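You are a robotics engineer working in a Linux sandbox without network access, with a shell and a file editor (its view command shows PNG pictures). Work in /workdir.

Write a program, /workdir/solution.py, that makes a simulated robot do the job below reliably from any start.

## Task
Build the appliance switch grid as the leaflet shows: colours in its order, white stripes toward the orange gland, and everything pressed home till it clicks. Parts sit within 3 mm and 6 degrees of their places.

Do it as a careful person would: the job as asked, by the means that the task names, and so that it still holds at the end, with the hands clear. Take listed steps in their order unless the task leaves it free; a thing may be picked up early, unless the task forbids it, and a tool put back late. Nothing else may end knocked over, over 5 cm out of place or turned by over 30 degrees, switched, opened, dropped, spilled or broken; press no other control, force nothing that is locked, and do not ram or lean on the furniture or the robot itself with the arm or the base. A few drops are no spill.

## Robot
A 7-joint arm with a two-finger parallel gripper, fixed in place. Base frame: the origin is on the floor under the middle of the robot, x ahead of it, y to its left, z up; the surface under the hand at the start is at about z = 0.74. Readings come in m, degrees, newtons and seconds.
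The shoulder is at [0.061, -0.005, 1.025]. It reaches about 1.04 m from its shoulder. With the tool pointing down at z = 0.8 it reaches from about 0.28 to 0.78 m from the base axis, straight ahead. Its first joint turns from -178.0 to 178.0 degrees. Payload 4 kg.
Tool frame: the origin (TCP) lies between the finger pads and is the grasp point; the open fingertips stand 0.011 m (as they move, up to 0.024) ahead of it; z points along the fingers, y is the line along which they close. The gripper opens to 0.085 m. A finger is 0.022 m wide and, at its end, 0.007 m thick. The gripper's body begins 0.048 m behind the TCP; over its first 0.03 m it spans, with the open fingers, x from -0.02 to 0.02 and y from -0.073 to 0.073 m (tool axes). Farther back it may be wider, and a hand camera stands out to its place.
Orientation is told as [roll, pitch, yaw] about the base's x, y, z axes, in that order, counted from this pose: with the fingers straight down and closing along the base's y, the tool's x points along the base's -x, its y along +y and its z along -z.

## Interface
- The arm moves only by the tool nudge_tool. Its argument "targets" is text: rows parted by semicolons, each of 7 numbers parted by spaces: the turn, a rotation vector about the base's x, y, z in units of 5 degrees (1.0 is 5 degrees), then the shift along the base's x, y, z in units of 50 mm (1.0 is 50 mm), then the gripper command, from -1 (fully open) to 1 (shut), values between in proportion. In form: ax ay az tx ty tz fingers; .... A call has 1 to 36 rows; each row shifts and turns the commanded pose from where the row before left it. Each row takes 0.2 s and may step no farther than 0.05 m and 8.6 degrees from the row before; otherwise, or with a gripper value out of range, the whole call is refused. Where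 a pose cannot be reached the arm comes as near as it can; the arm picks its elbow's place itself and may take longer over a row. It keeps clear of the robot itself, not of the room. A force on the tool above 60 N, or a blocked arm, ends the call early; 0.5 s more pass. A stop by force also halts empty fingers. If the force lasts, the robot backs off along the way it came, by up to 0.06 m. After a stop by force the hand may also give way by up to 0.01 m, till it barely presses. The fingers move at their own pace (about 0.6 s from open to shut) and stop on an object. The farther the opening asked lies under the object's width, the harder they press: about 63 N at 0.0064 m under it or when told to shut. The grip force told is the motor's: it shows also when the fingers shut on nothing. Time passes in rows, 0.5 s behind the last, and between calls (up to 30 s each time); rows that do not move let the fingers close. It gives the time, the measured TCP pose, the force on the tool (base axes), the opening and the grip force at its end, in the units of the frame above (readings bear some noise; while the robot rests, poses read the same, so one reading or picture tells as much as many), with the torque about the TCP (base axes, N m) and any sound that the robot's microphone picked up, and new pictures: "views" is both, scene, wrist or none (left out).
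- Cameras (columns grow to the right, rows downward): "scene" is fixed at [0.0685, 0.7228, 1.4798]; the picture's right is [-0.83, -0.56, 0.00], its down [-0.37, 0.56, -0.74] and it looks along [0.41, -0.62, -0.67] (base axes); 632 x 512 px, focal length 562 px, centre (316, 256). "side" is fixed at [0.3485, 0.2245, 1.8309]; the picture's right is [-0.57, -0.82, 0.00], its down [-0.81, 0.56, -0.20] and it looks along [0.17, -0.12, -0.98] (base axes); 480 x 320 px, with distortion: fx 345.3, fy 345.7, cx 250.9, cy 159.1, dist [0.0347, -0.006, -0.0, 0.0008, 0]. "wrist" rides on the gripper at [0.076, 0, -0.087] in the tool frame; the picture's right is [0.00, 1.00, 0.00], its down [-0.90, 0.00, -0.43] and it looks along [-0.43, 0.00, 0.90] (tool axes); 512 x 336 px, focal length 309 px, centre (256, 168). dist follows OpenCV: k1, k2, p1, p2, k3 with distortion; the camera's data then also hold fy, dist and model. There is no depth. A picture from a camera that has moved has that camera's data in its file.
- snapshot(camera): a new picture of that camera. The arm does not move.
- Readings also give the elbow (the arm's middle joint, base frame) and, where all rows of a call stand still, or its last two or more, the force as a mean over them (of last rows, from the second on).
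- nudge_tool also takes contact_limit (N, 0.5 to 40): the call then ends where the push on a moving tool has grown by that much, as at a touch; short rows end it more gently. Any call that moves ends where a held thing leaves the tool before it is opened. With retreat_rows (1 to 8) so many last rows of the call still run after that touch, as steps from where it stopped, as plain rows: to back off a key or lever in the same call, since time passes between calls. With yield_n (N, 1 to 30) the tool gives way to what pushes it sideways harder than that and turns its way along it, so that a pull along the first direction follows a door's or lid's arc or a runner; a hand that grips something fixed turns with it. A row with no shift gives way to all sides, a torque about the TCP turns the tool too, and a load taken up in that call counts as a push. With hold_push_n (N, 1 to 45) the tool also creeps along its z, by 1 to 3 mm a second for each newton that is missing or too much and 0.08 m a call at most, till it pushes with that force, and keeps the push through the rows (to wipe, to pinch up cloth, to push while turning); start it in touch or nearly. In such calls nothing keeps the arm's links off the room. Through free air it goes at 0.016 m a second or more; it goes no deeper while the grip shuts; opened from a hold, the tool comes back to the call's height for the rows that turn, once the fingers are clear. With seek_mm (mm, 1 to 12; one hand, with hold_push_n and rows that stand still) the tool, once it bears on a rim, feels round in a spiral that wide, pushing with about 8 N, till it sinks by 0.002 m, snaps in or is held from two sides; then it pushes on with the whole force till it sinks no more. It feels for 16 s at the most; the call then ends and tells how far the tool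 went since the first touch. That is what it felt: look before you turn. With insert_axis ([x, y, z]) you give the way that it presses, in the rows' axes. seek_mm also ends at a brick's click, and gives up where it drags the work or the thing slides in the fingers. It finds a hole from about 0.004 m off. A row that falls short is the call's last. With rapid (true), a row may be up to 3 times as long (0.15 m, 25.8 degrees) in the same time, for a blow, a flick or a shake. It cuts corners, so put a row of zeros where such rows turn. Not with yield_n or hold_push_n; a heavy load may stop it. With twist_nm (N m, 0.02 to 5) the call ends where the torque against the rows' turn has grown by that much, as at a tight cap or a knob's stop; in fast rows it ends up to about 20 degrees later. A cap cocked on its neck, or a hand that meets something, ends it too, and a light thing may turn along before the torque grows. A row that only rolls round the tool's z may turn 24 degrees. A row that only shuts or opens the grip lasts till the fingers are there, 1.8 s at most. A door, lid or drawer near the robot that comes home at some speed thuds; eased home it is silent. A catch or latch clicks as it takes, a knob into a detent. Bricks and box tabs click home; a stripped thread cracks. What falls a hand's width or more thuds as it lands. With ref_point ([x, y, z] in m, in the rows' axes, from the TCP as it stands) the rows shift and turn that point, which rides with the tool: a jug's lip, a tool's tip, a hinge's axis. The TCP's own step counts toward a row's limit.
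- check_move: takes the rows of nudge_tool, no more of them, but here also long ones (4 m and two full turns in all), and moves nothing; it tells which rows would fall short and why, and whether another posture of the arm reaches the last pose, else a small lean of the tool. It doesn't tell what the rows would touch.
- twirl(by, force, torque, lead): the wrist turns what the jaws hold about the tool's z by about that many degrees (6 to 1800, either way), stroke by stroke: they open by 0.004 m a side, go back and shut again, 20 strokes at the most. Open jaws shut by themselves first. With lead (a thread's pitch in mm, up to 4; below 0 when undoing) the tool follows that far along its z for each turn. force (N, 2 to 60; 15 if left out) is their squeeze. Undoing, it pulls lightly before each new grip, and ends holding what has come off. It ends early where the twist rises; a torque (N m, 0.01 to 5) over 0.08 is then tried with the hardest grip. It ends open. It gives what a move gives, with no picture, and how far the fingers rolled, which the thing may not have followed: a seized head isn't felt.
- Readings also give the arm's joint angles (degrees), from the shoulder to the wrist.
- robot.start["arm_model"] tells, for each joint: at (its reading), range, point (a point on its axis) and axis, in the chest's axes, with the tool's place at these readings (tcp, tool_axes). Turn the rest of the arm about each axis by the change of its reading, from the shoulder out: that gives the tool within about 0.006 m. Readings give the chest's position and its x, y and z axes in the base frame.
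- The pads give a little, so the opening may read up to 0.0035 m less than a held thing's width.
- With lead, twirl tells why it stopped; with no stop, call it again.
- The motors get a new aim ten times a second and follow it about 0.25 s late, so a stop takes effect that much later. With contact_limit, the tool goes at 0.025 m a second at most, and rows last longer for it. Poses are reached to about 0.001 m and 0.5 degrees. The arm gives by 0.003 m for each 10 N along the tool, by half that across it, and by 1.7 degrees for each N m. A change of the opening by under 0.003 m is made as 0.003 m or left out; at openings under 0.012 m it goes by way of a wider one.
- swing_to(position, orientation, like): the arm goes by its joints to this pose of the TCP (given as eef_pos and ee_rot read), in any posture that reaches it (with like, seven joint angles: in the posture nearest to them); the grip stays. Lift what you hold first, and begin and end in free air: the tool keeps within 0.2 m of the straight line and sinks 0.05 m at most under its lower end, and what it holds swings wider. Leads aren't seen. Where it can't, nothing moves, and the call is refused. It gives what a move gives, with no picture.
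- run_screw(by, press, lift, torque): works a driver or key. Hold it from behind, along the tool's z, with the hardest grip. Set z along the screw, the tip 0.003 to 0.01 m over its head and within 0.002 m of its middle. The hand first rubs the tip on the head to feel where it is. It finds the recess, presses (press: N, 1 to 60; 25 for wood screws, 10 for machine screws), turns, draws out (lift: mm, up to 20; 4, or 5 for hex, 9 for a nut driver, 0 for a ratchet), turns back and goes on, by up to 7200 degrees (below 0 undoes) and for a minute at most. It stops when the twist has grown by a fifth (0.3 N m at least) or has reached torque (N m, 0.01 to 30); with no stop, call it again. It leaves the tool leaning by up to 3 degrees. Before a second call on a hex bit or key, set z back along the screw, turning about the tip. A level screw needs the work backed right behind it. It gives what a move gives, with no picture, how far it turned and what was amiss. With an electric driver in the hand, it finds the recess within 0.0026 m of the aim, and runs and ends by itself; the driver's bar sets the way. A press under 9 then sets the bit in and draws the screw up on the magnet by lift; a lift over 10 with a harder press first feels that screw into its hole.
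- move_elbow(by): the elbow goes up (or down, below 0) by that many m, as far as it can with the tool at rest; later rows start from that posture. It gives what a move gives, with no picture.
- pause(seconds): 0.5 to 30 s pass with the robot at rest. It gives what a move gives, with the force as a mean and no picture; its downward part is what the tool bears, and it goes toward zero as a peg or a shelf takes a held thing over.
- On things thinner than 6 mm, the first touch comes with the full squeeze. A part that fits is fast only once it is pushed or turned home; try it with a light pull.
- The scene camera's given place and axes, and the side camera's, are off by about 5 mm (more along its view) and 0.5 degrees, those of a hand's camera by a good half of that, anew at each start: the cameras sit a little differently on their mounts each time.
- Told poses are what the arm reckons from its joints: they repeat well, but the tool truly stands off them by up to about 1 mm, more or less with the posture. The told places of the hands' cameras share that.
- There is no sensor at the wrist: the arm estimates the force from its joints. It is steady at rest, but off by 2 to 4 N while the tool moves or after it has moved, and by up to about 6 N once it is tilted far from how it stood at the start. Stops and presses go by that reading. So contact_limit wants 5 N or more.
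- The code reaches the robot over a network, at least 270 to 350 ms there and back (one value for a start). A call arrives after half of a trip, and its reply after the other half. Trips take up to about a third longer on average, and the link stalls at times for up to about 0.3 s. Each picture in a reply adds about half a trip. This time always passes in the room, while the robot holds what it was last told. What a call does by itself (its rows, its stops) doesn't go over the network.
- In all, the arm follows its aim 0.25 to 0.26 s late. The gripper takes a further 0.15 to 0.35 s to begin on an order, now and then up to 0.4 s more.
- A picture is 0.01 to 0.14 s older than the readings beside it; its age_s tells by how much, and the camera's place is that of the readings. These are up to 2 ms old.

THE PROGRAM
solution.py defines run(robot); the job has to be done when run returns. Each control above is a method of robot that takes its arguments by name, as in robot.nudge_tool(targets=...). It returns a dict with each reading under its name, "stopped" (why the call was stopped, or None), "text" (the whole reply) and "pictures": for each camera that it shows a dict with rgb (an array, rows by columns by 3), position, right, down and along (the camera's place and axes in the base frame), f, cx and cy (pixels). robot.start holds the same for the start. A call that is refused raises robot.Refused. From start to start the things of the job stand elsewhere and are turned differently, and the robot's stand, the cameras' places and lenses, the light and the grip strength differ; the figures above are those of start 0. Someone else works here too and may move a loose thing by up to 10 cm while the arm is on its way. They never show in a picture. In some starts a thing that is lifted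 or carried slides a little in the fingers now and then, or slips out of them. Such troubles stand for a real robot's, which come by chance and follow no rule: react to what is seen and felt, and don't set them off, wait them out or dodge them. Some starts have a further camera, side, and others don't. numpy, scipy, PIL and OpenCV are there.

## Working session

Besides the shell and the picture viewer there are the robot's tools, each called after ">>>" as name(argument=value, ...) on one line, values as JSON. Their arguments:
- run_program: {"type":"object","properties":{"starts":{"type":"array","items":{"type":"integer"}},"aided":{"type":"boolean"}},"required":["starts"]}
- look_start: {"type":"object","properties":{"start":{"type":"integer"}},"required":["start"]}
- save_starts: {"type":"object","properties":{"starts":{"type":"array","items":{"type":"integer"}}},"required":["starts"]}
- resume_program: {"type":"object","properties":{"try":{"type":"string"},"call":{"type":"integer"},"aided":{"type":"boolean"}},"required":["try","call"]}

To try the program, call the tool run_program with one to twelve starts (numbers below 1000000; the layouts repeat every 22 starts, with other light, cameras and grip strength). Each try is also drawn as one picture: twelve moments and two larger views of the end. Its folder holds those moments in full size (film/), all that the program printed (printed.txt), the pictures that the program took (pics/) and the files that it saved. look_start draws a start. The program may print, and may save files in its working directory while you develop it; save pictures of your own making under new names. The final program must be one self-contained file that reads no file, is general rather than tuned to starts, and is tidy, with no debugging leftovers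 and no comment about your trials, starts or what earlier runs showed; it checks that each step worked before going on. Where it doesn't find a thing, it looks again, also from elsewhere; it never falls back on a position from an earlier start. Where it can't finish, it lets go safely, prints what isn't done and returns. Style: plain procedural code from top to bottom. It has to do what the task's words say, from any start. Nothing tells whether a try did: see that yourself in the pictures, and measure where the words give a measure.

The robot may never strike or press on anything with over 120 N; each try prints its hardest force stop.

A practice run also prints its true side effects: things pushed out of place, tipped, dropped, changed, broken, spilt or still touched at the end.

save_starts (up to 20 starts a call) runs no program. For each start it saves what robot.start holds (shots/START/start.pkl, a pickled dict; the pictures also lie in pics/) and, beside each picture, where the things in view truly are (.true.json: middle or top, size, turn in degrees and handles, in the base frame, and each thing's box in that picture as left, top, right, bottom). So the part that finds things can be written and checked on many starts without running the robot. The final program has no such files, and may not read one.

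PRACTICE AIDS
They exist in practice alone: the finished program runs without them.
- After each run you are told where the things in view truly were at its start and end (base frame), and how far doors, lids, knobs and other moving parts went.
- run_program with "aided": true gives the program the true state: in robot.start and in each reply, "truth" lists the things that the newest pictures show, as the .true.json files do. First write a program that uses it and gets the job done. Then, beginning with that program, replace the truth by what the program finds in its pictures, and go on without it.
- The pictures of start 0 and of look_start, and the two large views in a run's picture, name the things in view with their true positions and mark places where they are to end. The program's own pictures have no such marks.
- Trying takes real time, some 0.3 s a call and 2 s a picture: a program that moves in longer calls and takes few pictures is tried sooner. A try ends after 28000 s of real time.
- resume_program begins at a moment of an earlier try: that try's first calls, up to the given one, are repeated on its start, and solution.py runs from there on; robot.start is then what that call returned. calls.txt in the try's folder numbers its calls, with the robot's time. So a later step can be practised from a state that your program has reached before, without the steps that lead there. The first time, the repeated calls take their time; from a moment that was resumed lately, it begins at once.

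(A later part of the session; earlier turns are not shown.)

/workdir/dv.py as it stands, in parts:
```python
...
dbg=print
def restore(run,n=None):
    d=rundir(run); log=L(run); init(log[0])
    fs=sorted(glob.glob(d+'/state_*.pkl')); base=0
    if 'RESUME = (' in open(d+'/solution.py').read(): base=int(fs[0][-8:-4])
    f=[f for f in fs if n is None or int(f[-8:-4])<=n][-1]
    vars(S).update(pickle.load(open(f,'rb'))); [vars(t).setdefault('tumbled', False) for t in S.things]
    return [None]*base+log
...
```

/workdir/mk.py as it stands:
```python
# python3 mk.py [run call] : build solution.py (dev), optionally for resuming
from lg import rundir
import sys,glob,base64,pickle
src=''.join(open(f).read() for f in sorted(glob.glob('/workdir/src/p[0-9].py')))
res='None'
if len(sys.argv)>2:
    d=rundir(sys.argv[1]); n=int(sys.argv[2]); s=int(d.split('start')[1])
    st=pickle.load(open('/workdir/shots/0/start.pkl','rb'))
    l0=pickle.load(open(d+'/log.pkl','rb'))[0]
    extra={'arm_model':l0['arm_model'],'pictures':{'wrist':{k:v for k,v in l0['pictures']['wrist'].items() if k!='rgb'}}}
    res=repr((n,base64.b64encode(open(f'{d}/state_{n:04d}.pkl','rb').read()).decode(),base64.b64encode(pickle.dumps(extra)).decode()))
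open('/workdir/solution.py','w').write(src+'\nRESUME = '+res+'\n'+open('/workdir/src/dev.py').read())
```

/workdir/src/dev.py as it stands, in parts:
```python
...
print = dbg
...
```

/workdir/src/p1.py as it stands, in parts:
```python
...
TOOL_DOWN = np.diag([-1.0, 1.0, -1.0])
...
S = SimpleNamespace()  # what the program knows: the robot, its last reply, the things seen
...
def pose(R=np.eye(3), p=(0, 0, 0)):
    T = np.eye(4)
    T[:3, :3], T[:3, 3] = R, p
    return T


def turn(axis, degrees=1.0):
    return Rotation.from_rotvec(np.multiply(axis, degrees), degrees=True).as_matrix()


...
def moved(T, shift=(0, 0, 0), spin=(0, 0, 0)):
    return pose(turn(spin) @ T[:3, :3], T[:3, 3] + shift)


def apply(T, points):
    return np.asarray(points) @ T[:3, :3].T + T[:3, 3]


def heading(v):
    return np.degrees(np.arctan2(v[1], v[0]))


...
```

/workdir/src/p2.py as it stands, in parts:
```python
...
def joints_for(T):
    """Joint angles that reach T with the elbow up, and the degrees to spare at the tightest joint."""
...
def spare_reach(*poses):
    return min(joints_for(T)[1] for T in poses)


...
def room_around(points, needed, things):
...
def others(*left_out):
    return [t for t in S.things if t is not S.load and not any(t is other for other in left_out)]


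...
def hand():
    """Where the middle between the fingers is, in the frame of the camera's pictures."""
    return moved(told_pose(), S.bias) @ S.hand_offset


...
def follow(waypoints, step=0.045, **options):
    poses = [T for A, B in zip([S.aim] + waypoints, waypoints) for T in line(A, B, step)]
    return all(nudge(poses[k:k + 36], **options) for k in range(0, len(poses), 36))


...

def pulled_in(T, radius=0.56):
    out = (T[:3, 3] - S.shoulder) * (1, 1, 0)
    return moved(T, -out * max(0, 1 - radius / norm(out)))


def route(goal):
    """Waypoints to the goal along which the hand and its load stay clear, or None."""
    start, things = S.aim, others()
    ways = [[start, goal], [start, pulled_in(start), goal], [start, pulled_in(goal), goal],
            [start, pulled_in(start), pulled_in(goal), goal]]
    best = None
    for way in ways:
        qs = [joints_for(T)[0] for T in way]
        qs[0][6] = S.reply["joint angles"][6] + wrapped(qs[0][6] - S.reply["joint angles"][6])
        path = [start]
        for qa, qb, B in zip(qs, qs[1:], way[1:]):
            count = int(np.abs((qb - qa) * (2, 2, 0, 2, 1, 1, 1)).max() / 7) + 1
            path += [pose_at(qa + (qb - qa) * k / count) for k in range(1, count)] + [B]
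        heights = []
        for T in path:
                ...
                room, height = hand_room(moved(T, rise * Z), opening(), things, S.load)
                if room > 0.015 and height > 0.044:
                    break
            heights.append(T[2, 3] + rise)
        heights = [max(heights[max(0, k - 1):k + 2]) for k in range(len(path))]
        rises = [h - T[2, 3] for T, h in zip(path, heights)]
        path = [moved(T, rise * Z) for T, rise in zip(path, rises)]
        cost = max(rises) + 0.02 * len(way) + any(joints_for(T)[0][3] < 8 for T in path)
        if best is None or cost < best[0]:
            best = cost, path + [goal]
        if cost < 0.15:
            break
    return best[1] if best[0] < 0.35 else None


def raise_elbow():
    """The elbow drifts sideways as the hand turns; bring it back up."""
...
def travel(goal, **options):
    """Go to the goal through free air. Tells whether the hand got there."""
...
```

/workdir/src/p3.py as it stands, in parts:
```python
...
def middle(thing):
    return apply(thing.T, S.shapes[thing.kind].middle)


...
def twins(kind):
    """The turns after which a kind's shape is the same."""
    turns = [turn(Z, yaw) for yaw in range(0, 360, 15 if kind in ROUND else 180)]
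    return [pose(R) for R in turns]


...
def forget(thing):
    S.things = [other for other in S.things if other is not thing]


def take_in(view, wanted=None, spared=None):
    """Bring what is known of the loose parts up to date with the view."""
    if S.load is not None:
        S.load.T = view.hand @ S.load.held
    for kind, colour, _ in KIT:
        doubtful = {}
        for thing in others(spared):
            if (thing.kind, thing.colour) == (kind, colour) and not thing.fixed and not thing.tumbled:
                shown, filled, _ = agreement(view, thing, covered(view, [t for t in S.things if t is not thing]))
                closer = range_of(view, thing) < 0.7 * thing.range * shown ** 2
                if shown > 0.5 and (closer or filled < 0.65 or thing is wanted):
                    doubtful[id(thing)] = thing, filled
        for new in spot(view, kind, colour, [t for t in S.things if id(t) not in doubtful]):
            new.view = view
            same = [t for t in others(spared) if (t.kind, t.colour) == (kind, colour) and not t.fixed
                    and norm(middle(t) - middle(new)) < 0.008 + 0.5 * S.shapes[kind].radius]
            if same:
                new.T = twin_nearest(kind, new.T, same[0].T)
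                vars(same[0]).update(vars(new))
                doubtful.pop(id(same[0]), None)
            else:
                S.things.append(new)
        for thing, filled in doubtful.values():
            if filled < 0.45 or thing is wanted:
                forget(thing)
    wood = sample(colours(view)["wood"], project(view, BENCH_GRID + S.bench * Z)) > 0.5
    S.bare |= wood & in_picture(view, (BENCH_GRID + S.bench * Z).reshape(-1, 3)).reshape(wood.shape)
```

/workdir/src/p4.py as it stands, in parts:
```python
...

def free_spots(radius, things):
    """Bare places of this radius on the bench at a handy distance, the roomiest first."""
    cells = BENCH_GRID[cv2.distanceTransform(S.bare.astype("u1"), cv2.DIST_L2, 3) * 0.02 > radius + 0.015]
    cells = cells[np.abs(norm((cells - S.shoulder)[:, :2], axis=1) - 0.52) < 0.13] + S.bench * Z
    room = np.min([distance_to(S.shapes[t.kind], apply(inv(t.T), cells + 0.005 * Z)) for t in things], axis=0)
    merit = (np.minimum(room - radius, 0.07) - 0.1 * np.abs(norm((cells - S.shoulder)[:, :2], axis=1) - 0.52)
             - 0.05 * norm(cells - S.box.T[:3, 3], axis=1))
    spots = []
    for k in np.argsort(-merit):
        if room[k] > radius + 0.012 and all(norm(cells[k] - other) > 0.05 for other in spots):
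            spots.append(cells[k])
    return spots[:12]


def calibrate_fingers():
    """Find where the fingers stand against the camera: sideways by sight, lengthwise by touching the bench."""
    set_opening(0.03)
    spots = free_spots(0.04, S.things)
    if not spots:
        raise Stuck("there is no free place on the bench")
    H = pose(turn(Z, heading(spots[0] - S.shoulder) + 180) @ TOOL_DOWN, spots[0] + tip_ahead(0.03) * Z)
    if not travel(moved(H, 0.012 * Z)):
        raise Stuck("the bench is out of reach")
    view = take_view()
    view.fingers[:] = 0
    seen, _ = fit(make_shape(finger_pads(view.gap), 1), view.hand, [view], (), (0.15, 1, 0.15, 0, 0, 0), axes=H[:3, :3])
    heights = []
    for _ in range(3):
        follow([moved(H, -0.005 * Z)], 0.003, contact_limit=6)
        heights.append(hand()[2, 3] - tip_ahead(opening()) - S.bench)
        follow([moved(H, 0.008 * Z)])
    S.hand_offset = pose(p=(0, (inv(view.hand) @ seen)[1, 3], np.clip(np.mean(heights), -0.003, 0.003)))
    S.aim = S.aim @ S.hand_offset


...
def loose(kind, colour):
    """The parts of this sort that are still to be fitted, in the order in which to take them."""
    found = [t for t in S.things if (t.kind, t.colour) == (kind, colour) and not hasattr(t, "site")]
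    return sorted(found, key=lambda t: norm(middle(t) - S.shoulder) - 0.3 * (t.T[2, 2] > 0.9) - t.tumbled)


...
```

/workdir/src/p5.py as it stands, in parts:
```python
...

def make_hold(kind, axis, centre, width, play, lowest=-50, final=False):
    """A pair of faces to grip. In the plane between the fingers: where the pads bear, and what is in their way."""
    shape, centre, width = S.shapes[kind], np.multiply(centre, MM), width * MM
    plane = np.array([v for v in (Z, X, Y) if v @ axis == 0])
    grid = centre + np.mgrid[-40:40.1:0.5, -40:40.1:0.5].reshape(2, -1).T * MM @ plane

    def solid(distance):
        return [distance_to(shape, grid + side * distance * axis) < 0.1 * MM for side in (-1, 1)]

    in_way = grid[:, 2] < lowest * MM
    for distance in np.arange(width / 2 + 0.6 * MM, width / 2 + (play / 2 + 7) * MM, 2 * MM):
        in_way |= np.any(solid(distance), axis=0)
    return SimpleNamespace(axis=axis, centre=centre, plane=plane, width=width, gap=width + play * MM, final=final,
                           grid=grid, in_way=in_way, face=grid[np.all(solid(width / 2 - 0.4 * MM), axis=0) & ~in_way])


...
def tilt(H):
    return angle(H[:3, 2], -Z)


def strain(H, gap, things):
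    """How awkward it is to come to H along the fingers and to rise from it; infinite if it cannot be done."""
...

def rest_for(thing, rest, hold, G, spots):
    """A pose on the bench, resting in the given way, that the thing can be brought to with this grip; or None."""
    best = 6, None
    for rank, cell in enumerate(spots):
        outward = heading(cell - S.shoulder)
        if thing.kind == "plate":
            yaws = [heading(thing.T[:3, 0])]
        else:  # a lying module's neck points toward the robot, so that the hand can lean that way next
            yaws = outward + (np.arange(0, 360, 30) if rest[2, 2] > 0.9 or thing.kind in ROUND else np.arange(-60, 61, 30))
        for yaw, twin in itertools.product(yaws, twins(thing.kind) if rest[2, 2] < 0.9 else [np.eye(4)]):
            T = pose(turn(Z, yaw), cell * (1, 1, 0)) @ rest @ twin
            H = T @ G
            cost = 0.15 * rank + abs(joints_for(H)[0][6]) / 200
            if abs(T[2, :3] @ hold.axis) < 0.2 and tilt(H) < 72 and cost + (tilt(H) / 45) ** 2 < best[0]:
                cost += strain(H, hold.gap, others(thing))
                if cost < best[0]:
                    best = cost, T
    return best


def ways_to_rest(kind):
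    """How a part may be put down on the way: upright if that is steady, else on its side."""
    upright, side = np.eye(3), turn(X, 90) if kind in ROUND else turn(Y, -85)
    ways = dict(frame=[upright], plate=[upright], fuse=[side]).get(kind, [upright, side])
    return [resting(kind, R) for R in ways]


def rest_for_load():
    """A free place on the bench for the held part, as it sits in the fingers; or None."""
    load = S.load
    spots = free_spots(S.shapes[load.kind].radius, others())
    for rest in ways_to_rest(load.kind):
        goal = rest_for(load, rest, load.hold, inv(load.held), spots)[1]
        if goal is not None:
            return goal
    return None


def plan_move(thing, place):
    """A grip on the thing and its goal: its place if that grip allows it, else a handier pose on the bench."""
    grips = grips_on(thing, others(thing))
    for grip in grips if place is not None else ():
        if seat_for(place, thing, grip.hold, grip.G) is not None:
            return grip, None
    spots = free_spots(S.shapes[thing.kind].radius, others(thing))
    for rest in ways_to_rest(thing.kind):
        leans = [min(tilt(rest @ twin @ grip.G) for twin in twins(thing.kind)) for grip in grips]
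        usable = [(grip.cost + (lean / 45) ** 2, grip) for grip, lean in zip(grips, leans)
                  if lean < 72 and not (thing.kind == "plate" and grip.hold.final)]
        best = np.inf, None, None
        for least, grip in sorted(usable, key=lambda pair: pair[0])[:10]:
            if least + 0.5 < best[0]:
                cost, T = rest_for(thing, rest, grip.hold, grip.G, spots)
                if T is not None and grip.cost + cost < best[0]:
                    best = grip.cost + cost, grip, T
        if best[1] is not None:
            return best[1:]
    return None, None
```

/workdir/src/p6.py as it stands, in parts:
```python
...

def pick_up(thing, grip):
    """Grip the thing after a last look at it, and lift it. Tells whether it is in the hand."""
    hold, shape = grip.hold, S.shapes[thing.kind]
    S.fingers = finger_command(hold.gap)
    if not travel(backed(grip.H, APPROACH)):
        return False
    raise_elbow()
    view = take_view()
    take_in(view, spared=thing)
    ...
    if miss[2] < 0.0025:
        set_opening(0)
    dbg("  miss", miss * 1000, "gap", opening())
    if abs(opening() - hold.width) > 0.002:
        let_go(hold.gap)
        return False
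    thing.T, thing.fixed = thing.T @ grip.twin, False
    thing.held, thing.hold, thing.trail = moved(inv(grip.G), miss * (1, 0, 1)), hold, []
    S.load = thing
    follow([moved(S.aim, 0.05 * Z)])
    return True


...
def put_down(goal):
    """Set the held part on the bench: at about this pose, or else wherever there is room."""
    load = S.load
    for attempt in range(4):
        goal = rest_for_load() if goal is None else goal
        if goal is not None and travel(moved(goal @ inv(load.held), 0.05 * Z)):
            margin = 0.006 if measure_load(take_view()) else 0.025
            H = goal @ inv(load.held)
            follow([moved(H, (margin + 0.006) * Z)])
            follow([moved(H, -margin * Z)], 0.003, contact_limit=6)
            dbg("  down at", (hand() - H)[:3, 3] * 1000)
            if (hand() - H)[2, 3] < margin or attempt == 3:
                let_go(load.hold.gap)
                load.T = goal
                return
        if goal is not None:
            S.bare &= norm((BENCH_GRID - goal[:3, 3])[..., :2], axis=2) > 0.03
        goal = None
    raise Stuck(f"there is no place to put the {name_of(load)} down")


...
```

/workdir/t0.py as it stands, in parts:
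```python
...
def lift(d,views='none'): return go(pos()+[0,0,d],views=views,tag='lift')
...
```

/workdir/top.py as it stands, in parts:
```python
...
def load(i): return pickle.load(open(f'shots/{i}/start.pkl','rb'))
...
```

View /workdir/v/a.png

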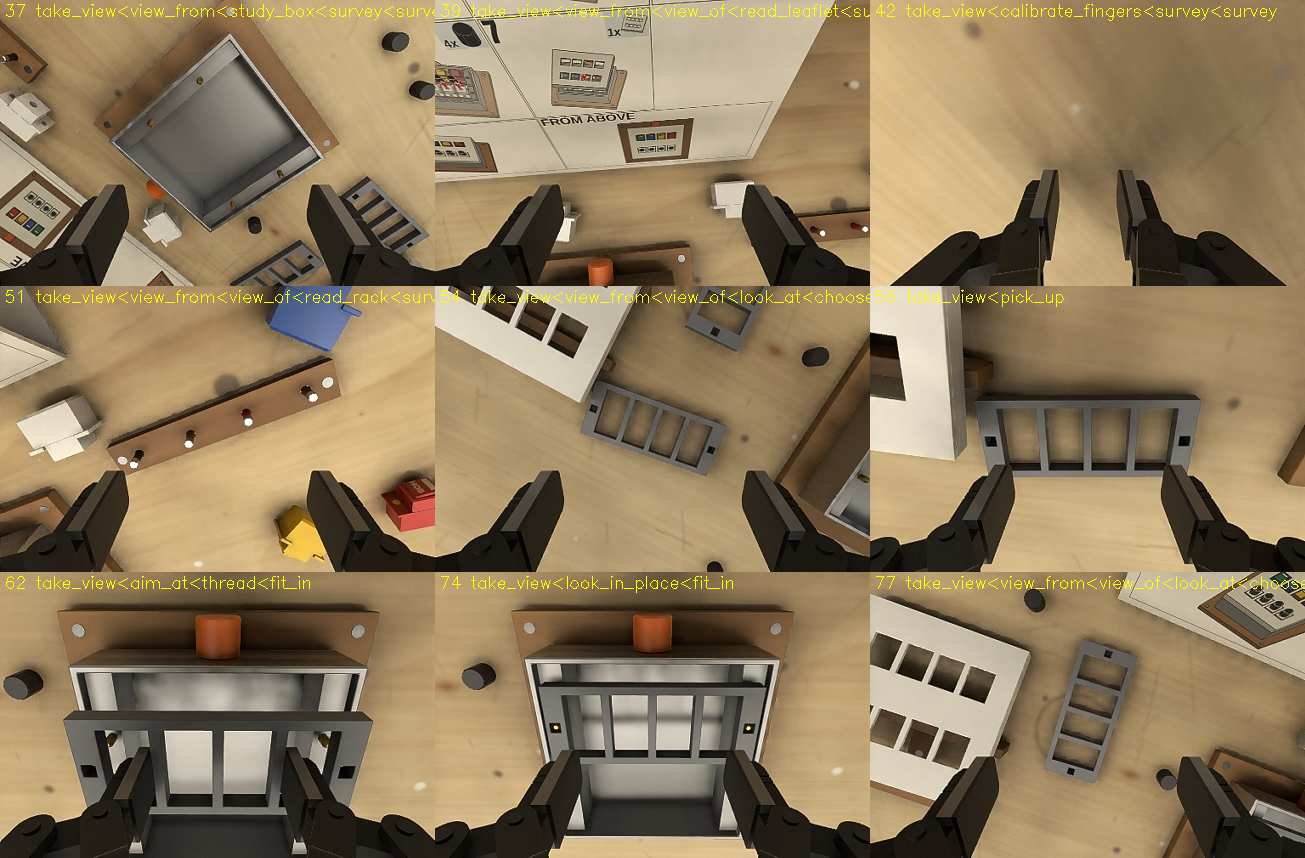

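```bash
cd /workdir && python3 - <<'E'
def sub(f,a,b,n=1):
    s=open(f).read(); assert a in s,(f,a); open(f,'w').write(s.replace(a,b,n))
s=open('src/p5.py').read()
a=s.index('def rest_for('); b=s.index('def ways_to_rest')
s=s[:a]+'''def rest_for(thing, rest, hold, G, spots):
    """A pose on the bench, resting in the given way, that the thing can be brought to with this grip; or None."""
    best, things = (7, None), others(thing)
    to_stand_up = thing.kind in STAND_UP and rest[2, 2] < 0.9
    for rank, cell in enumerate(spots):
        yaws = heading(cell - S.shoulder) + np.arange(0, 360, 20)
        for yaw in [heading(thing.T[:3, 0])] if thing.kind == "plate" else yaws:
            base = pose(turn(Z, yaw), cell * (1, 1, 0)) @ rest
            later = None
            for twin in twins(thing.kind) if rest[2, 2] < 0.9 else [np.eye(4)]:
                H = base @ twin @ G
                cost = 0.1 * rank + abs(joints_for(H)[0][6]) / 200
                if abs(H[2, 1]) < 0.2 and tilt(H) < 72 and cost + (tilt(H) / 45) ** 2 < best[0]:
                    if later is None:
                        later = strain(base @ STAND_UP[thing.kind], 0.038, things) if to_stand_up else 0
                    cost += later if cost + later > best[0] else later + strain(H, hold.gap, things)
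                    if cost < best[0]:
                        best = cost, base @ twin
    return best


'''+s[b:]
s=s.replace('''def make_hold(kind''','''# a grip on the neck of a lying module with which it can then be stood up
STAND_UP = dict.fromkeys(("switch", "holder"), pose(turn(Y, 65) @ TOOL_DOWN, (0.0135, 0, 0.0225)))


def make_hold(kind''',1)
s=s.replace('''    spots = free_spots(S.shapes[load.kind].radius, others())''','''    spots = free_spots(S.shapes[load.kind].radius, others(), S.aim[:3, 3])''')
s=s.replace('''    spots = free_spots(S.shapes[thing.kind].radius, others(thing))''','''    spots = free_spots(S.shapes[thing.kind].radius, others(thing), middle(thing))''')
s=s.replace('''key=lambda pair: pair[0])[:10]:''','''key=lambda pair: pair[0])[:14]:''')
open('src/p5.py','w').write(s)
sub('src/p4.py','''def free_spots(radius, things):
    """Bare places of this radius on the bench at a handy distance, the roomiest first."""''','''def free_spots(radius, things, near):
    """Bare places of this radius on the bench at a handy distance; roomy ones near the given point come first."""''')
sub('src/p4.py','''    merit = (np.minimum(room - radius, 0.07) - 0.1 * np.abs(norm((cells - S.shoulder)[:, :2], axis=1) - 0.52)
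             - 0.05 * norm(cells - S.box.T[:3, 3], axis=1))''','''    merit = (np.minimum(room - radius, 0.06) - 0.15 * np.abs(norm((cells - S.shoulder)[:, :2], axis=1) - 0.52)
             - 0.08 * norm(cells - near, axis=1) - 0.02 * norm(cells - S.box.T[:3, 3], axis=1))''')
sub('src/p4.py','''    return spots[:12]''','''    return spots[:20]''')
sub('src/p4.py','''free_spots(0.04, S.things)''','''free_spots(0.04, S.things, S.aim[:3, 3])''')
sub('src/p4.py','''    return sorted(found, key=lambda t: norm(middle(t) - S.shoulder) - 0.3 * (t.T[2, 2] > 0.9) - t.tumbled)''','''    return sorted(found, key=lambda t: (not t.tumbled, not hasattr(t, "held"), norm(middle(t) - S.shoulder)))''')
s=open('src/p2.py').read()
s=s.replace('''def pulled_in(T, radius=0.56):''','''def over_box(T, margin):
    return np.abs((inv(S.box.T) @ T)[:2, 3]).max() < 0.095 + margin


def pulled_in(T, radius):''')
s=s.replace('''    """Waypoints to the goal along which the hand and its load stay clear, or None."""''','''    """Waypoints to the goal along which the hand and its load stay clear, or None. Loads go around the box."""''')
s=s.replace('''    ways = [[start, goal], [start, pulled_in(start), goal], [start, pulled_in(goal), goal],
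            [start, pulled_in(start), pulled_in(goal), goal]]
    best = None
''','''    ways = [[start, goal]]
    for radius in (0.56, 0.44, 0.36):
        out, back = pulled_in(start, radius), pulled_in(goal, radius)
        ways += [[start, *bends, goal] for bends in ([out], [back], [out, back]) if spare_reach(*bends) > 0]
    shun_box = S.load is not None and not over_box(start, 0) and not over_box(goal, 0)
    best = None
''')
s=s.replace('''        if best is None or cost < best[0]:
            best = cost, path + [goal]
        if cost < 0.15:''','''        cost += 0.12 * (shun_box and any(over_box(T, 0.01) for T in path[1:-1]))
        if best is None or cost < best[0]:
            best = cost, path + [goal]
        if cost < 0.15:''')
s=s.replace("return best[1] if best[0] < 0.35 else None","return best[1] if best[0] < 0.5 else None")
open('src/p2.py','w').write(s)
sub('src/p6.py','''def pick_up(thing, grip):''','''def lift():
    """Raise the held part, first drawing it out from under whatever overhangs it."""
    points = apply(S.aim @ S.load.held, S.shapes[S.load.kind].points)

    def room(shift, things):
        return min(room_around(points + shift + height * Z, 0, things) for height in np.arange(0.004, 0.05, 0.004))

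    if room(0, [t for t in others() if room_around(points, 0, [t]) > 0.003]) < 0.003:
        shifts = [distance * turn(Z, yaw) @ X for distance in (0, 0.01, 0.02, 0.035) for yaw in range(0, 360, 30)]
        shift = max(shifts, key=lambda shift: min(room(shift, others()), 0.006) - 0.05 * norm(shift))
        dbg("  draw out", shift * 1000)
        follow([moved(S.aim, 0.004 * Z), moved(S.aim, shift + 0.004 * Z)], 0.01)
    follow([moved(S.aim, 0.05 * Z)])


def pick_up(thing, grip):''')
sub('src/p6.py','''    S.load = thing
    follow([moved(S.aim, 0.05 * Z)])
''','''    S.load = thing
    lift()
''')
sub('src/p6.py','''    load = S.load
    if not travel(moved(seat @ inv(load.held), height * Z)):
        return None
    raise_elbow()
''','''    load = S.load
    H = moved(seat @ inv(load.held), height * Z)
    if not over_box(S.aim, 0):  # turn the part beside the box, not over it
        way = (S.aim - H)[:3, 3] * (1, 1, 0)
        stops = [moved(H, share * way) for share in np.linspace(0, 1, 30)]
        beside = [T for T in stops if not over_box(T, S.shapes[load.kind].radius)] + stops[-1:]
        if spare_reach(beside[0]) > 2 and travel(beside[0]):
            raise_elbow()
    if not travel(H):
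        return None
    raise_elbow()
''')
E
python3 t3.py | cut -c1-150 | head -12; sed -i 's/free_spots(S.shapes\[.switch.\].radius,others(th))/free_spots(.036,others(th),middle(th))/' t6.py; cat > t6.py <<'E'
from dv import *
for run,n in (('24.0',173),('24.2',99),('24.3',263)):
    log=restore(run,n); S.reply=log[n]; S.aim=hand()
    for t in [t for t in S.things if t.kind in STAND_UP and not hasattr(t,'site')]:
        T0=t.T; out=[]; t0=time.time()
        for k in range(4):
            grip,goal=plan_move(t,[p for p in S.places if (p.kind,p.colour)==(t.kind,t.colour)][0])
            if grip is None: out.append('NONE'); break
            if goal is None: out.append('final'); break
            out.append(f'g{grip.hold.width*1000:.0f} {tilt(grip.H):.0f} c{grip.cost:.1f}->({goal[0,3]:.2f},{goal[1,3]:.2f}) {tilt(goal@grip.G):.0f}'); t.T=goal
        t.T=T0; print(t.colour,middle(t)[:2].round(2),*out,round(time.time()-t0),sep=' | ')
E
python3 t6.py
```

```text
init 3.9940693378448486
frame [(61, 413), (54, 764)]
plate [(61, 96), (61, 96), (61, 96), (61, 96)]
fuse [(6, 35)]
cap [(17, 68)]
switch [(26, 204), (42, 483), (22, 1296)]
holder [(26, 225), (42, 483), (22, 1323), (38, 490)]
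green switch [ 0.5546 -0.2122] w 26 tilt 15 cost 0.88 tip [-8.1  0.  13.6] (array([ 0.54, -0.2 ]), 0, 70) 3.4
red switch [ 0.656 -0.309] w 26 tilt 0 cost 0.07 tip [-12.   0.  15.] (array([ 0.46, -0.32]), 85, 0) 1.0
blue switch [0.4075 0.0066] w 26 tilt 20 cost 1.27 tip [-8.   0.  13.1] (array([0.44, 0.24]), 0, 65) 9.7
yellow switch [0.552 0.123] w 26 tilt 25 cost 2.85 tip [-7.9  0.  12.6] (array([0.48, 0.18]), 0, 60) 5.8
white holder [0.7037 0.006 ] w 26 tilt 15 cost 0.53 tip [-8.1  0.  13.6] (array([ 0.66, -0.04]), 0, 70) 2.9
red | [ 0.53 -0.2 ] | g26 25 c1.6->(0.52,-0.14) 60 | final | 3
white | [ 0.68 -0.06] | g26 5 c0.1->(0.40,-0.40) 5 | g26 15 c0.4->(0.40,-0.40) 70 | final | 3
white | [ 0.6  -0.25] | g26 15 c0.5->(0.40,-0.40) 70 | final | 4
white | [ 0.47 -0.29] | g26 20 c0.9->(0.44,-0.36) 65 | final | 5
white | [0.69 0.15] | g38 5 c1.1->(0.60,0.25) 5 | g26 20 c0.9->(0.60,0.24) 65 | final | 6
white | [0.61 0.39] | NONE | 1
white | [0.49 0.39] | NONE | 1
yellow | [ 0.35 -0.21] | g26 5 c0.0->(0.40,-0.40) 5 | g26 20 c1.3->(0.40,-0.40) 65 | final | 6
green | [ 0.48 -0.08] | g26 0 c0.0->(0.48,-0.14) 0 | g26 20 c1.3->(0.48,-0.14) 65 | final | 7
blue | [ 0.55 -0.25] | g26 15 c2.7->(0.54,-0.18) 70 | final | 5
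white | [ 0.58 -0.06] | g26 15 c0.4->(0.58,-0.04) 70 | final | 3
white | [ 0.42 -0.28] | g26 20 c2.8->(0.44,-0.36) 65 | final | 2
yellow | [ 0.38 -0.1 ] | g26 10 c0.1->(0.40,-0.40) 10 | g26 20 c1.3->(0.40,-0.40) 65 | final | 9
red | [0.42 0.11] | g26 15 c1.5->(0.46,0.34) 70 | final | 6
white | [0.47 0.02] | g26 15 c0.5->(0.46,0.34) 70 | final | 4
white | [0.55 0.47] | NONE | 1
white | [ 0.82 -0.17] | g38 16 c1.3->(0.48,-0.38) 16 | g26 15 c0.5->(0.48,-0.38) 70 | final | 4
white | [ 0.71 -0.15] | g42 15 c1.3->(0.54,-0.20) 15 | g26 20 c0.9->(0.54,-0.20) 65 | final | 16
white | [ 0.4  -0.38] | g26 20 c0.9->(0.42,-0.38) 65 | final | 4
white | [ 0.35 -0.15] | g26 15 c0.4->(0.54,-0.20) 70 | final | 2Traceback (most recent call last):
  File "/workdir/t6.py", line 7, in <module>
    grip,goal=plan_move(t,[p for p in S.places if (p.kind,p.colour)==(t.kind,t.colour)][0])
                          ~~~~~~~~~~~~~~~~~~~~~~~~~~~~~~~~~~~~~~~~~~~~~~~~~~~~~~~~~~~~~^^^
IndexError: list index out of range
```

```bash
cd /workdir && python3 - <<'E'
def sub(f,a,b,n=1):
    s=open(f).read(); assert a in s,(f,a); open(f,'w').write(s.replace(a,b,n))
sub('src/p3.py','''        for thing, filled in doubtful.values():
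            if filled < 0.45 or thing is wanted:
                forget(thing)
''','''        for thing, filled in doubtful.values():
            if filled < 0.45 or thing is wanted:
                forget(thing)
    for plate in [t for t in others() if t.kind == "plate" and not t.fixed]:
        for thing in others(plate, spared):  # bits of the white plate can pass for holders
            if thing.kind == "holder" and not thing.fixed and np.abs(apply(inv(plate.T), middle(thing))).max() < 0.075:
                forget(thing)
''')
E
python3 mk.py; python3 -c "import ast;ast.parse(open('solution.py').read())"
```

```text
(no output)
```

>>> run_program(starts=[0,2,3,4])

```text
start 0: the program ran to its end; ended at 1405 s after 645 calls; force stops 0; side effects: none; picture: runs/025_start0/film.png
truly, at the start (base frame, m): brown fuse middle [0.67, -0.182, 0.753], turned -90.0 degrees; brown fuse middle [0.67, -0.272, 0.753], turned -90.0 degrees; black fuse middle [0.67, -0.137, 0.753], turned -90.0 degrees; red fuse middle [0.67, -0.227, 0.753], turned -90.0 degrees; grid frame middle [0.398, 0.1, 0.745], turned -55.0 degrees; grid frame middle [0.326, 0.326, 0.745], turned -64.0 degrees; washer switch middle [0.317, -0.106, 0.752], turned 86.0 degrees; fridge switch middle [0.602, -0.134, 0.752], turned -165.0 degrees; hood switch middle [0.354, -0.209, 0.752], turned -38.0 degrees; hob switch middle [0.528, -0.206, 0.752], turned 156.0 degrees; fuse holder middle [0.684, -0.062, 0.752], turned -161.0 degrees; fuse holder middle [0.693, 0.15, 0.752], turned -43.0 degrees; fuse holder middle [0.602, -0.246, 0.752], turned 89.0 degrees; fuse holder middle [0.47, -0.29, 0.752], turned -99.0 degrees; fuse cap middle [0.497, 0.221, 0.748], turned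 16.0 degrees; fuse cap middle [0.466, 0.274, 0.748], turned -8.0 degrees
truly, at the end (base frame, m): grid frame middle [0.6, 0.05, 0.791], turned -90.0 degrees; grid frame middle [0.54, 0.05, 0.791], turned -90.0 degrees; washer switch middle [0.599, 0.092, 0.793], turned -90.0 degrees; fridge switch middle [0.599, 0.064, 0.793], turned -90.0 degrees; hood switch middle [0.599, 0.036, 0.793], turned -90.0 degrees; hob switch middle [0.599, 0.008, 0.793], turned -90.0 degrees; fuse holder middle [0.54, 0.036, 0.791], turned -90.0 degrees; fuse holder middle [0.54, 0.008, 0.791], turned -90.0 degrees; fuse holder middle [0.539, 0.064, 0.791], turned -90.0 degrees; fuse holder middle [0.539, 0.092, 0.791], turned -90.0 degrees; fuse cap middle [0.539, 0.092, 0.817], turned 75.0 degrees; fuse cap middle [0.539, 0.064, 0.817], turned 52.0 degrees; fuse cap middle [0.54, 0.036, 0.817], turned -171.0 degrees; fuse cap middle [0.54, 0.008, 0.817], turned -58.0 degrees; cover plate middle [0.57, 0.05, 0.8], turned -90.0 degrees; leaflet middle [0.858, 0.027, 0.873], turned -87.0 degrees

start 2: the program ran to its end; ended at 1486 s after 696 calls; force stops 0; side effects: none; picture: runs/025_start2/film.png
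truly, at the start (base frame, m): brown fuse middle [0.67, -0.082, 0.753], turned -90.0 degrees; brown fuse middle [0.67, -0.172, 0.753], turned -90.0 degrees; black fuse middle [0.67, -0.037, 0.753], turned -90.0 degrees; red fuse middle [0.67, -0.127, 0.753], turned -90.0 degrees; grid frame middle [0.373, 0.216, 0.745], turned 26.0 degrees; grid frame middle [0.576, 0.339, 0.745], turned -162.0 degrees; washer switch middle [0.483, -0.076, 0.752], turned -25.0 degrees; fridge switch middle [0.546, -0.248, 0.752], turned -21.0 degrees; hood switch middle [0.378, -0.097, 0.752], turned -48.0 degrees; hob switch middle [0.423, 0.11, 0.752], turned -105.0 degrees; fuse holder middle [0.471, 0.015, 0.752], turned 85.0 degrees; fuse holder middle [0.585, -0.061, 0.752], turned -150.0 degrees; fuse holder middle [0.819, -0.169, 0.752], turned 88.0 degrees; fuse holder middle [0.419, -0.275, 0.752], turned -22.0 degrees; fuse cap middle [0.682, 0.4, 0.748], turned -61.0 degrees; fuse cap middle [0.726, 0.075, 0.748], turned -67.0 degrees
truly, at the end (base frame, m): grid frame middle [0.6, 0.15, 0.791], turned -90.0 degrees; grid frame middle [0.54, 0.15, 0.791], turned 90.0 degrees; washer switch middle [0.599, 0.192, 0.793], turned -90.0 degrees; fridge switch middle [0.599, 0.164, 0.793], turned -90.0 degrees; hood switch middle [0.599, 0.136, 0.793], turned -90.0 degrees; hob switch middle [0.599, 0.108, 0.793], turned -90.0 degrees; fuse holder middle [0.539, 0.192, 0.791], turned -90.0 degrees; fuse holder middle [0.539, 0.136, 0.791], turned -90.0 degrees; fuse holder middle [0.54, 0.108, 0.791], turned -90.0 degrees; fuse holder middle [0.539, 0.164, 0.791], turned -90.0 degrees; fuse cap middle [0.54, 0.108, 0.817], turned 8.0 degrees; fuse cap middle [0.539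, 0.136, 0.817], turned -5.0 degrees; fuse cap middle [0.539, 0.192, 0.817], turned -138.0 degrees; fuse cap middle [0.539, 0.164, 0.817], turned 146.0 degrees; cover plate middle [0.57, 0.15, 0.8], turned -90.0 degrees; leaflet middle [0.888, 0.124, 0.873], turned -95.0 degrees

start 3: the program ran to its end; ended at 1615 s after 744 calls; force stops 0; side effects: none; picture: runs/025_start3/film.png
truly, at the start (base frame, m): brown fuse middle [0.67, -0.232, 0.753], turned -90.0 degrees; brown fuse middle [0.67, -0.322, 0.753], turned -90.0 degrees; black fuse middle [0.67, -0.187, 0.753], turned -90.0 degrees; red fuse middle [0.67, -0.277, 0.753], turned -90.0 degrees; grid frame middle [0.486, 0.232, 0.745], turned -81.0 degrees; grid frame middle [0.652, 0.229, 0.745], turned 4.0 degrees; washer switch middle [0.548, -0.472, 0.752], turned -97.0 degrees; fridge switch middle [0.723, -0.339, 0.752], turned 137.0 degrees; hood switch middle [0.537, -0.283, 0.752], turned -56.0 degrees; hob switch middle [0.538, -0.386, 0.752], turned 174.0 degrees; fuse holder middle [0.707, 0.05, 0.752], turned 168.0 degrees; fuse holder middle [0.712, -0.147, 0.752], turned -1.0 degrees; fuse holder middle [0.4, -0.375, 0.752], turned -117.0 degrees; fuse holder middle [0.355, -0.152, 0.752], turned 136.0 degrees; fuse cap middle [0.673, 0.314, 0.748], turned -58.0 degrees; fuse cap middle [0.383, 0.036, 0.748], turned -121.0 degrees
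truly, at the end (base frame, m): grid frame middle [0.6, 0.0, 0.791], turned -90.0 degrees; grid frame middle [0.54, 0.0, 0.791], turned -90.0 degrees; washer switch middle [0.6, 0.042, 0.793], turned -90.0 degrees; fridge switch middle [0.599, 0.014, 0.793], turned -90.0 degrees; hood switch middle [0.599, -0.014, 0.793], turned -90.0 degrees; hob switch middle [0.599, -0.042, 0.793], turned -90.0 degrees; fuse holder middle [0.54, -0.014, 0.791], turned 90.0 degrees; fuse holder middle [0.539, -0.042, 0.791], turned 90.0 degrees; fuse holder middle [0.539, 0.014, 0.791], turned -90.0 degrees; fuse holder middle [0.539, 0.042, 0.791], turned -90.0 degrees; fuse cap middle [0.539, -0.042, 0.817], turned -167.0 degrees; fuse cap middle [0.539, 0.042, 0.817], turned -30.0 degrees; fuse cap middle [0.539, 0.014, 0.817], turned -62.0 degrees; fuse cap middle [0.54, -0.014, 0.817], turned 8.0 degrees; cover plate middle [0.57, 0.0, 0.8], turned -90.0 degrees; leaflet middle [0.854, 0.032, 0.873], turned -91.0 degrees

start 4: the program ran to its end; ended at 1422 s after 645 calls; force stops 0; side effects: none; picture: runs/025_start4/film.png
truly, at the start (base frame, m): brown fuse middle [0.72, -0.122, 0.753], turned -90.0 degrees; black fuse middle [0.72, 0.013, 0.753], turned -90.0 degrees; grid frame middle [0.402, 0.229, 0.745], turned -114.0 degrees; grid frame middle [0.775, 0.415, 0.745], turned 87.0 degrees; washer switch middle [0.456, 0.097, 0.752], turned 129.0 degrees; fridge switch middle [0.496, -0.205, 0.752], turned -127.0 degrees; hood switch middle [0.422, 0.018, 0.752], turned -65.0 degrees; hob switch middle [0.663, -0.139, 0.752], turned 95.0 degrees; fuse holder middle [0.665, 0.016, 0.752], turned -53.0 degrees; fuse holder middle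 [0.571, -0.009, 0.752], turned -100.0 degrees; fuse holder middle [0.829, -0.172, 0.752], turned 29.0 degrees; fuse holder middle [0.578, -0.08, 0.752], turned 22.0 degrees; fuse cap middle [0.635, 0.449, 0.748], turned 108.0 degrees; fuse cap middle [0.574, 0.085, 0.748], turned -69.0 degrees; fuse cap middle [0.612, 0.388, 0.748], turned -157.0 degrees; fuse cap middle [0.537, 0.414, 0.748], turned -49.0 degrees
truly, at the end (base frame, m): grid frame middle [0.65, 0.2, 0.791], turned -90.0 degrees; grid frame middle [0.59, 0.2, 0.791], turned -90.0 degrees; washer switch middle [0.649, 0.242, 0.793], turned -90.0 degrees; fridge switch middle [0.649, 0.214, 0.793], turned -90.0 degrees; hood switch middle [0.649, 0.186, 0.793], turned -90.0 degrees; hob switch middle [0.649, 0.158, 0.793], turned -90.0 degrees; fuse holder middle [0.59, 0.186, 0.791], turned -90.0 degrees; fuse holder middle [0.589, 0.242, 0.791], turned -90.0 degrees; fuse holder middle [0.589, 0.158, 0.791], turned -90.0 degrees; fuse holder middle [0.589, 0.214, 0.791], turned 90.0 degrees; fuse cap middle [0.589, 0.158, 0.817], turned 148.0 degrees; fuse cap middle [0.589, 0.242, 0.817], turned -66.0 degrees; fuse cap middle [0.59, 0.186, 0.817], turned -98.0 degrees; fuse cap middle [0.589, 0.214, 0.817], turned -8.0 degrees; cover plate middle [0.62, 0.2, 0.8], turned -90.0 degrees; leaflet middle [0.913, 0.1, 0.873], turned -82.0 degrees
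```

```bash
cd /workdir; cp -r src old/src_b; ./sm.sh 25.0 440 | cut -c1-520; echo; ./sm.sh 25.3 50 | cut -c1-620
```

```text
 |touch 15.1 |click@33 ok
[450] #12 t1004 >brown fuse .67 -0.18 .75 t0 m0 g6 0 .43 final |touch 0.2 ok
[467] #13 t1041 >brown fuse .67 -0.27 .75 t0 m0 g6 5 .48 final |touch -0.4 |seated 0.8 [0.4 0.4 1.6] [-0.0 0.0 -0. ]
[484] #14 t1079 >black fuse .67 -0.14 .75 t0 m0 g6 5 .49 final |touch 0.5 ok
[501] #15 t1118 >red fuse .67 -0.23 .75 t0 m0 g6 0 .44 final |touch -0.3 ok
[519] #16 t1156 >black cap .5 .22 .75 t0 m1.78 g17 0 .01 final |touch 1.0 |click@33 ok
[542] #17 t1201 >black cap .47 .27 .75 t0 m1.76 g17 0 .01 final |touch 0.6 |click@14 ok
[562] #18 t1240 >black cap .7 .06 .75 t0 m1.78 g17 0 .07 final |touch 1.3 |click@24 ok
[583] #19 t1283 >black cap .72 .41 .75 t0 m1.79 g17 15 .23 .62 .26 .74 0 15 >black cap .62 .26 .75 t0 m1.79 g17 0 .01 final |touch 1.2 |click@14 ok
[618] #20 t1351 >plate .55 .42 .77 t0 m1.82 g61 0 .08 final |release at 10.5 [0.01 0.98] ok |fingertips at 0.68 |click@33
[644] The switch grid is built.
[645] real time 1726 in calls 1555 pictures 137


[51] fuses [0.39 1.09 0.43 0.09] ['brown', 'red', 'brown', 'black']
[51] ['green', 'blue', 'yellow', 'red'] fix [-0.19 0.22 -2.62] [0.01 0.02 -0.02] hand [0. 0.07 0.15] mount [76.27 0. -86.7 ] bias [-0.37 -1.37 0.04] box [0.57 -0. 0.74] 0.09
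[51] #2 t117 >frame .48 .23 .74 t0 m1.76 g61 0 .84 final |draw out [-5. -8.66 0. ] |touch 1.5 |click@41 ok
[75] #3 t162 >frame .65 .23 .74 t0 m1.73 g61 0 .15 final |touch 1.6 |click@24 ok
[97] #4 t204 >green .55 -0.47 .75 t85 m1.77 g26 15 1.05 .3  -0.46 .76 0 70 >green .3 -0.46 .76 t0 m1.61 g26 0 .16 final |touch 14.4 |click@33 ok
[138] #5 t296 >blue .72 -0.34 .75 t85 m1.72 g26 10 .96 .3  -0.46 .75 85 10 >blue .3 -0.46 .75 t85 m1.68 g26 15 .83 .3  -0.46 .76 0 70
[163] The blue switch slipped out of the fingers. >blue .27 -0.27 .75 t85 m1.73 g26 15 1.67 .3  -0.46 .76 0 70 >blue .3 -0.46 .76 t0 m1.6 g26 0 .16 final |touch 14.5 |click@33 ok
[252] #6 t528 >yellow .54 -0.28 .75 t85 m1.79 g26 15 1.45 .54 -0.22 .76 0 70 >yellow .54 -0.22 .76 t0 m1.68 g26 0 .16 final |touch 15.9 |click@33 ok
[291] #7 t617 >red .54 -0.39 .75 t85 m1.76 g26 15 1.87 .54 -0.22 .76 0 70 |last look 0.01 0.0 >red .49 -0.46 .75 t85 m1.73 g26 0 .07 .5  -0.28 .75 85 0 >red .5 -0.28 .75 t85 m1.71 g26 20 1.2 .5  -0.28 .76 0 65 >red .5 -0.28 .76 t0 m1.61 g26 0 .16 final |touch 14.7 |click@33 ok
[354] #8 t764 >holder .35 -0.15 .75 t85 m1.72 g26 15 .4 .54 -0.2  .76 0 70 |load 0.9 [-1.9 -0. 1.6] [0.0 -1.9 -0.0] |down at [-0.08 -0.21 -2.28] >holder .54 -0.2 .76 t0 m1.64 g26 0 .16 final |touch 15.8 |click@41 ok
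[392] #9 t841 >holder .4 -0.38 .75 t85 m1.75 g26 20 .88 .44 -0.36 .76 0 65
[403] The white holder slipped out of the fingers. |tumbled holder [0.12 -0.5 0.81] -0.26 0.15 [0.81 0.27 -0.53] |tumbled holder [0.31 -0.57 0.76] 1.62 0.75 [0.01 -0.01 1. ] >holder .31 -0.57 .76 t1 m1.62 g26 1 .12 final |last look 0.74 0.66 |touch 13.0 |click@41 ok
[449] #10 t996 >holder .71 .05 .75 t85 m1.74 g26 5 1.24 .54 -0.2  .75 85 5 >holder .54 -0.2 .75 t85 m1.68 g26 20 .89 .54 -0.2  .76 0 65 |load 0.8 [-1.6 0.0 0.9 ] [0.0 -0.8 0. ] |down at [0.61 -0.16 -1.85] >holder .54 -0.2 .76 t0 m1.65 g26 0 .16 final |touch 8.3 |click@24 ok
[504] #11 t1125 >holder .71 -0.15 .75 t85 m1.72 g42 15 1.26 .54 -0.2  .75 85 15 >holder .54 -0.2 .75 t85 m1.7 g26 20 .89 .54 -0.2  .76 0 65 |load 0.8 [-2.4 -0. 1.4] [-0.0 -1.5 0.0] |down at [0.33 -0.31 -1.91] >holder .54 -0.2 .76 t0 m1.64 g26 0 .16 final |touch 12.9 |click@33 ok
[556] #12 t1247 >brown fuse .67 -0.23 .75 t0 m0 g6 0 .44 final |load 0.7 [0. 0. -2.0] [0. 0.1 0. ] |touch 1.7 ok
[574] #13 t1282 >brown fuse .67 -0.32 .75 t0 m0 g6 5 .47 final |touch 10.8 |touch 10.1 ok
[596] #14 t1324 >black fuse .67 -0.19 .75 t0 m0 g6 5 .48 final |touch 0.3 ok
[614] #15 t1362 >red fuse .67 -0.28 .75 t0 m0 g6 0 .44 final |touch -0.9 ok
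[631] #16 t1394 >black cap .38 .03 .75 t0 m1.75 g17 0 .89 final |touch 1.0 |click@24 ok
[653] #17 t1434 >black cap .38 .1 .75 t0 m1.74 g17 0 .73 final |touch 0.1 |click@14 ok
[673] #18 t1470 >black cap .62 .13 .75 t0 m1.67 g17 0 .09 final |touch 1.6 |click@33 ok
[696] #19 t1517 >black cap .67 .31 .75 t0 m1.75 g17 0 .01 final |touch 1.3 |click@24 |seated 0.8 [-0.2 -1.0 2.2] [0.1 -0.0 -0.0]
[717] #20 t1564 >plate .55 .37 .77 t0 m1.82 g61 0 .07 final |release at 10.5 [0.34 0.14] ok |fingertips at -0.44 |click@33
[743] The switch grid is built.
[744] real time 2000 in calls 1762 pictures 168
```

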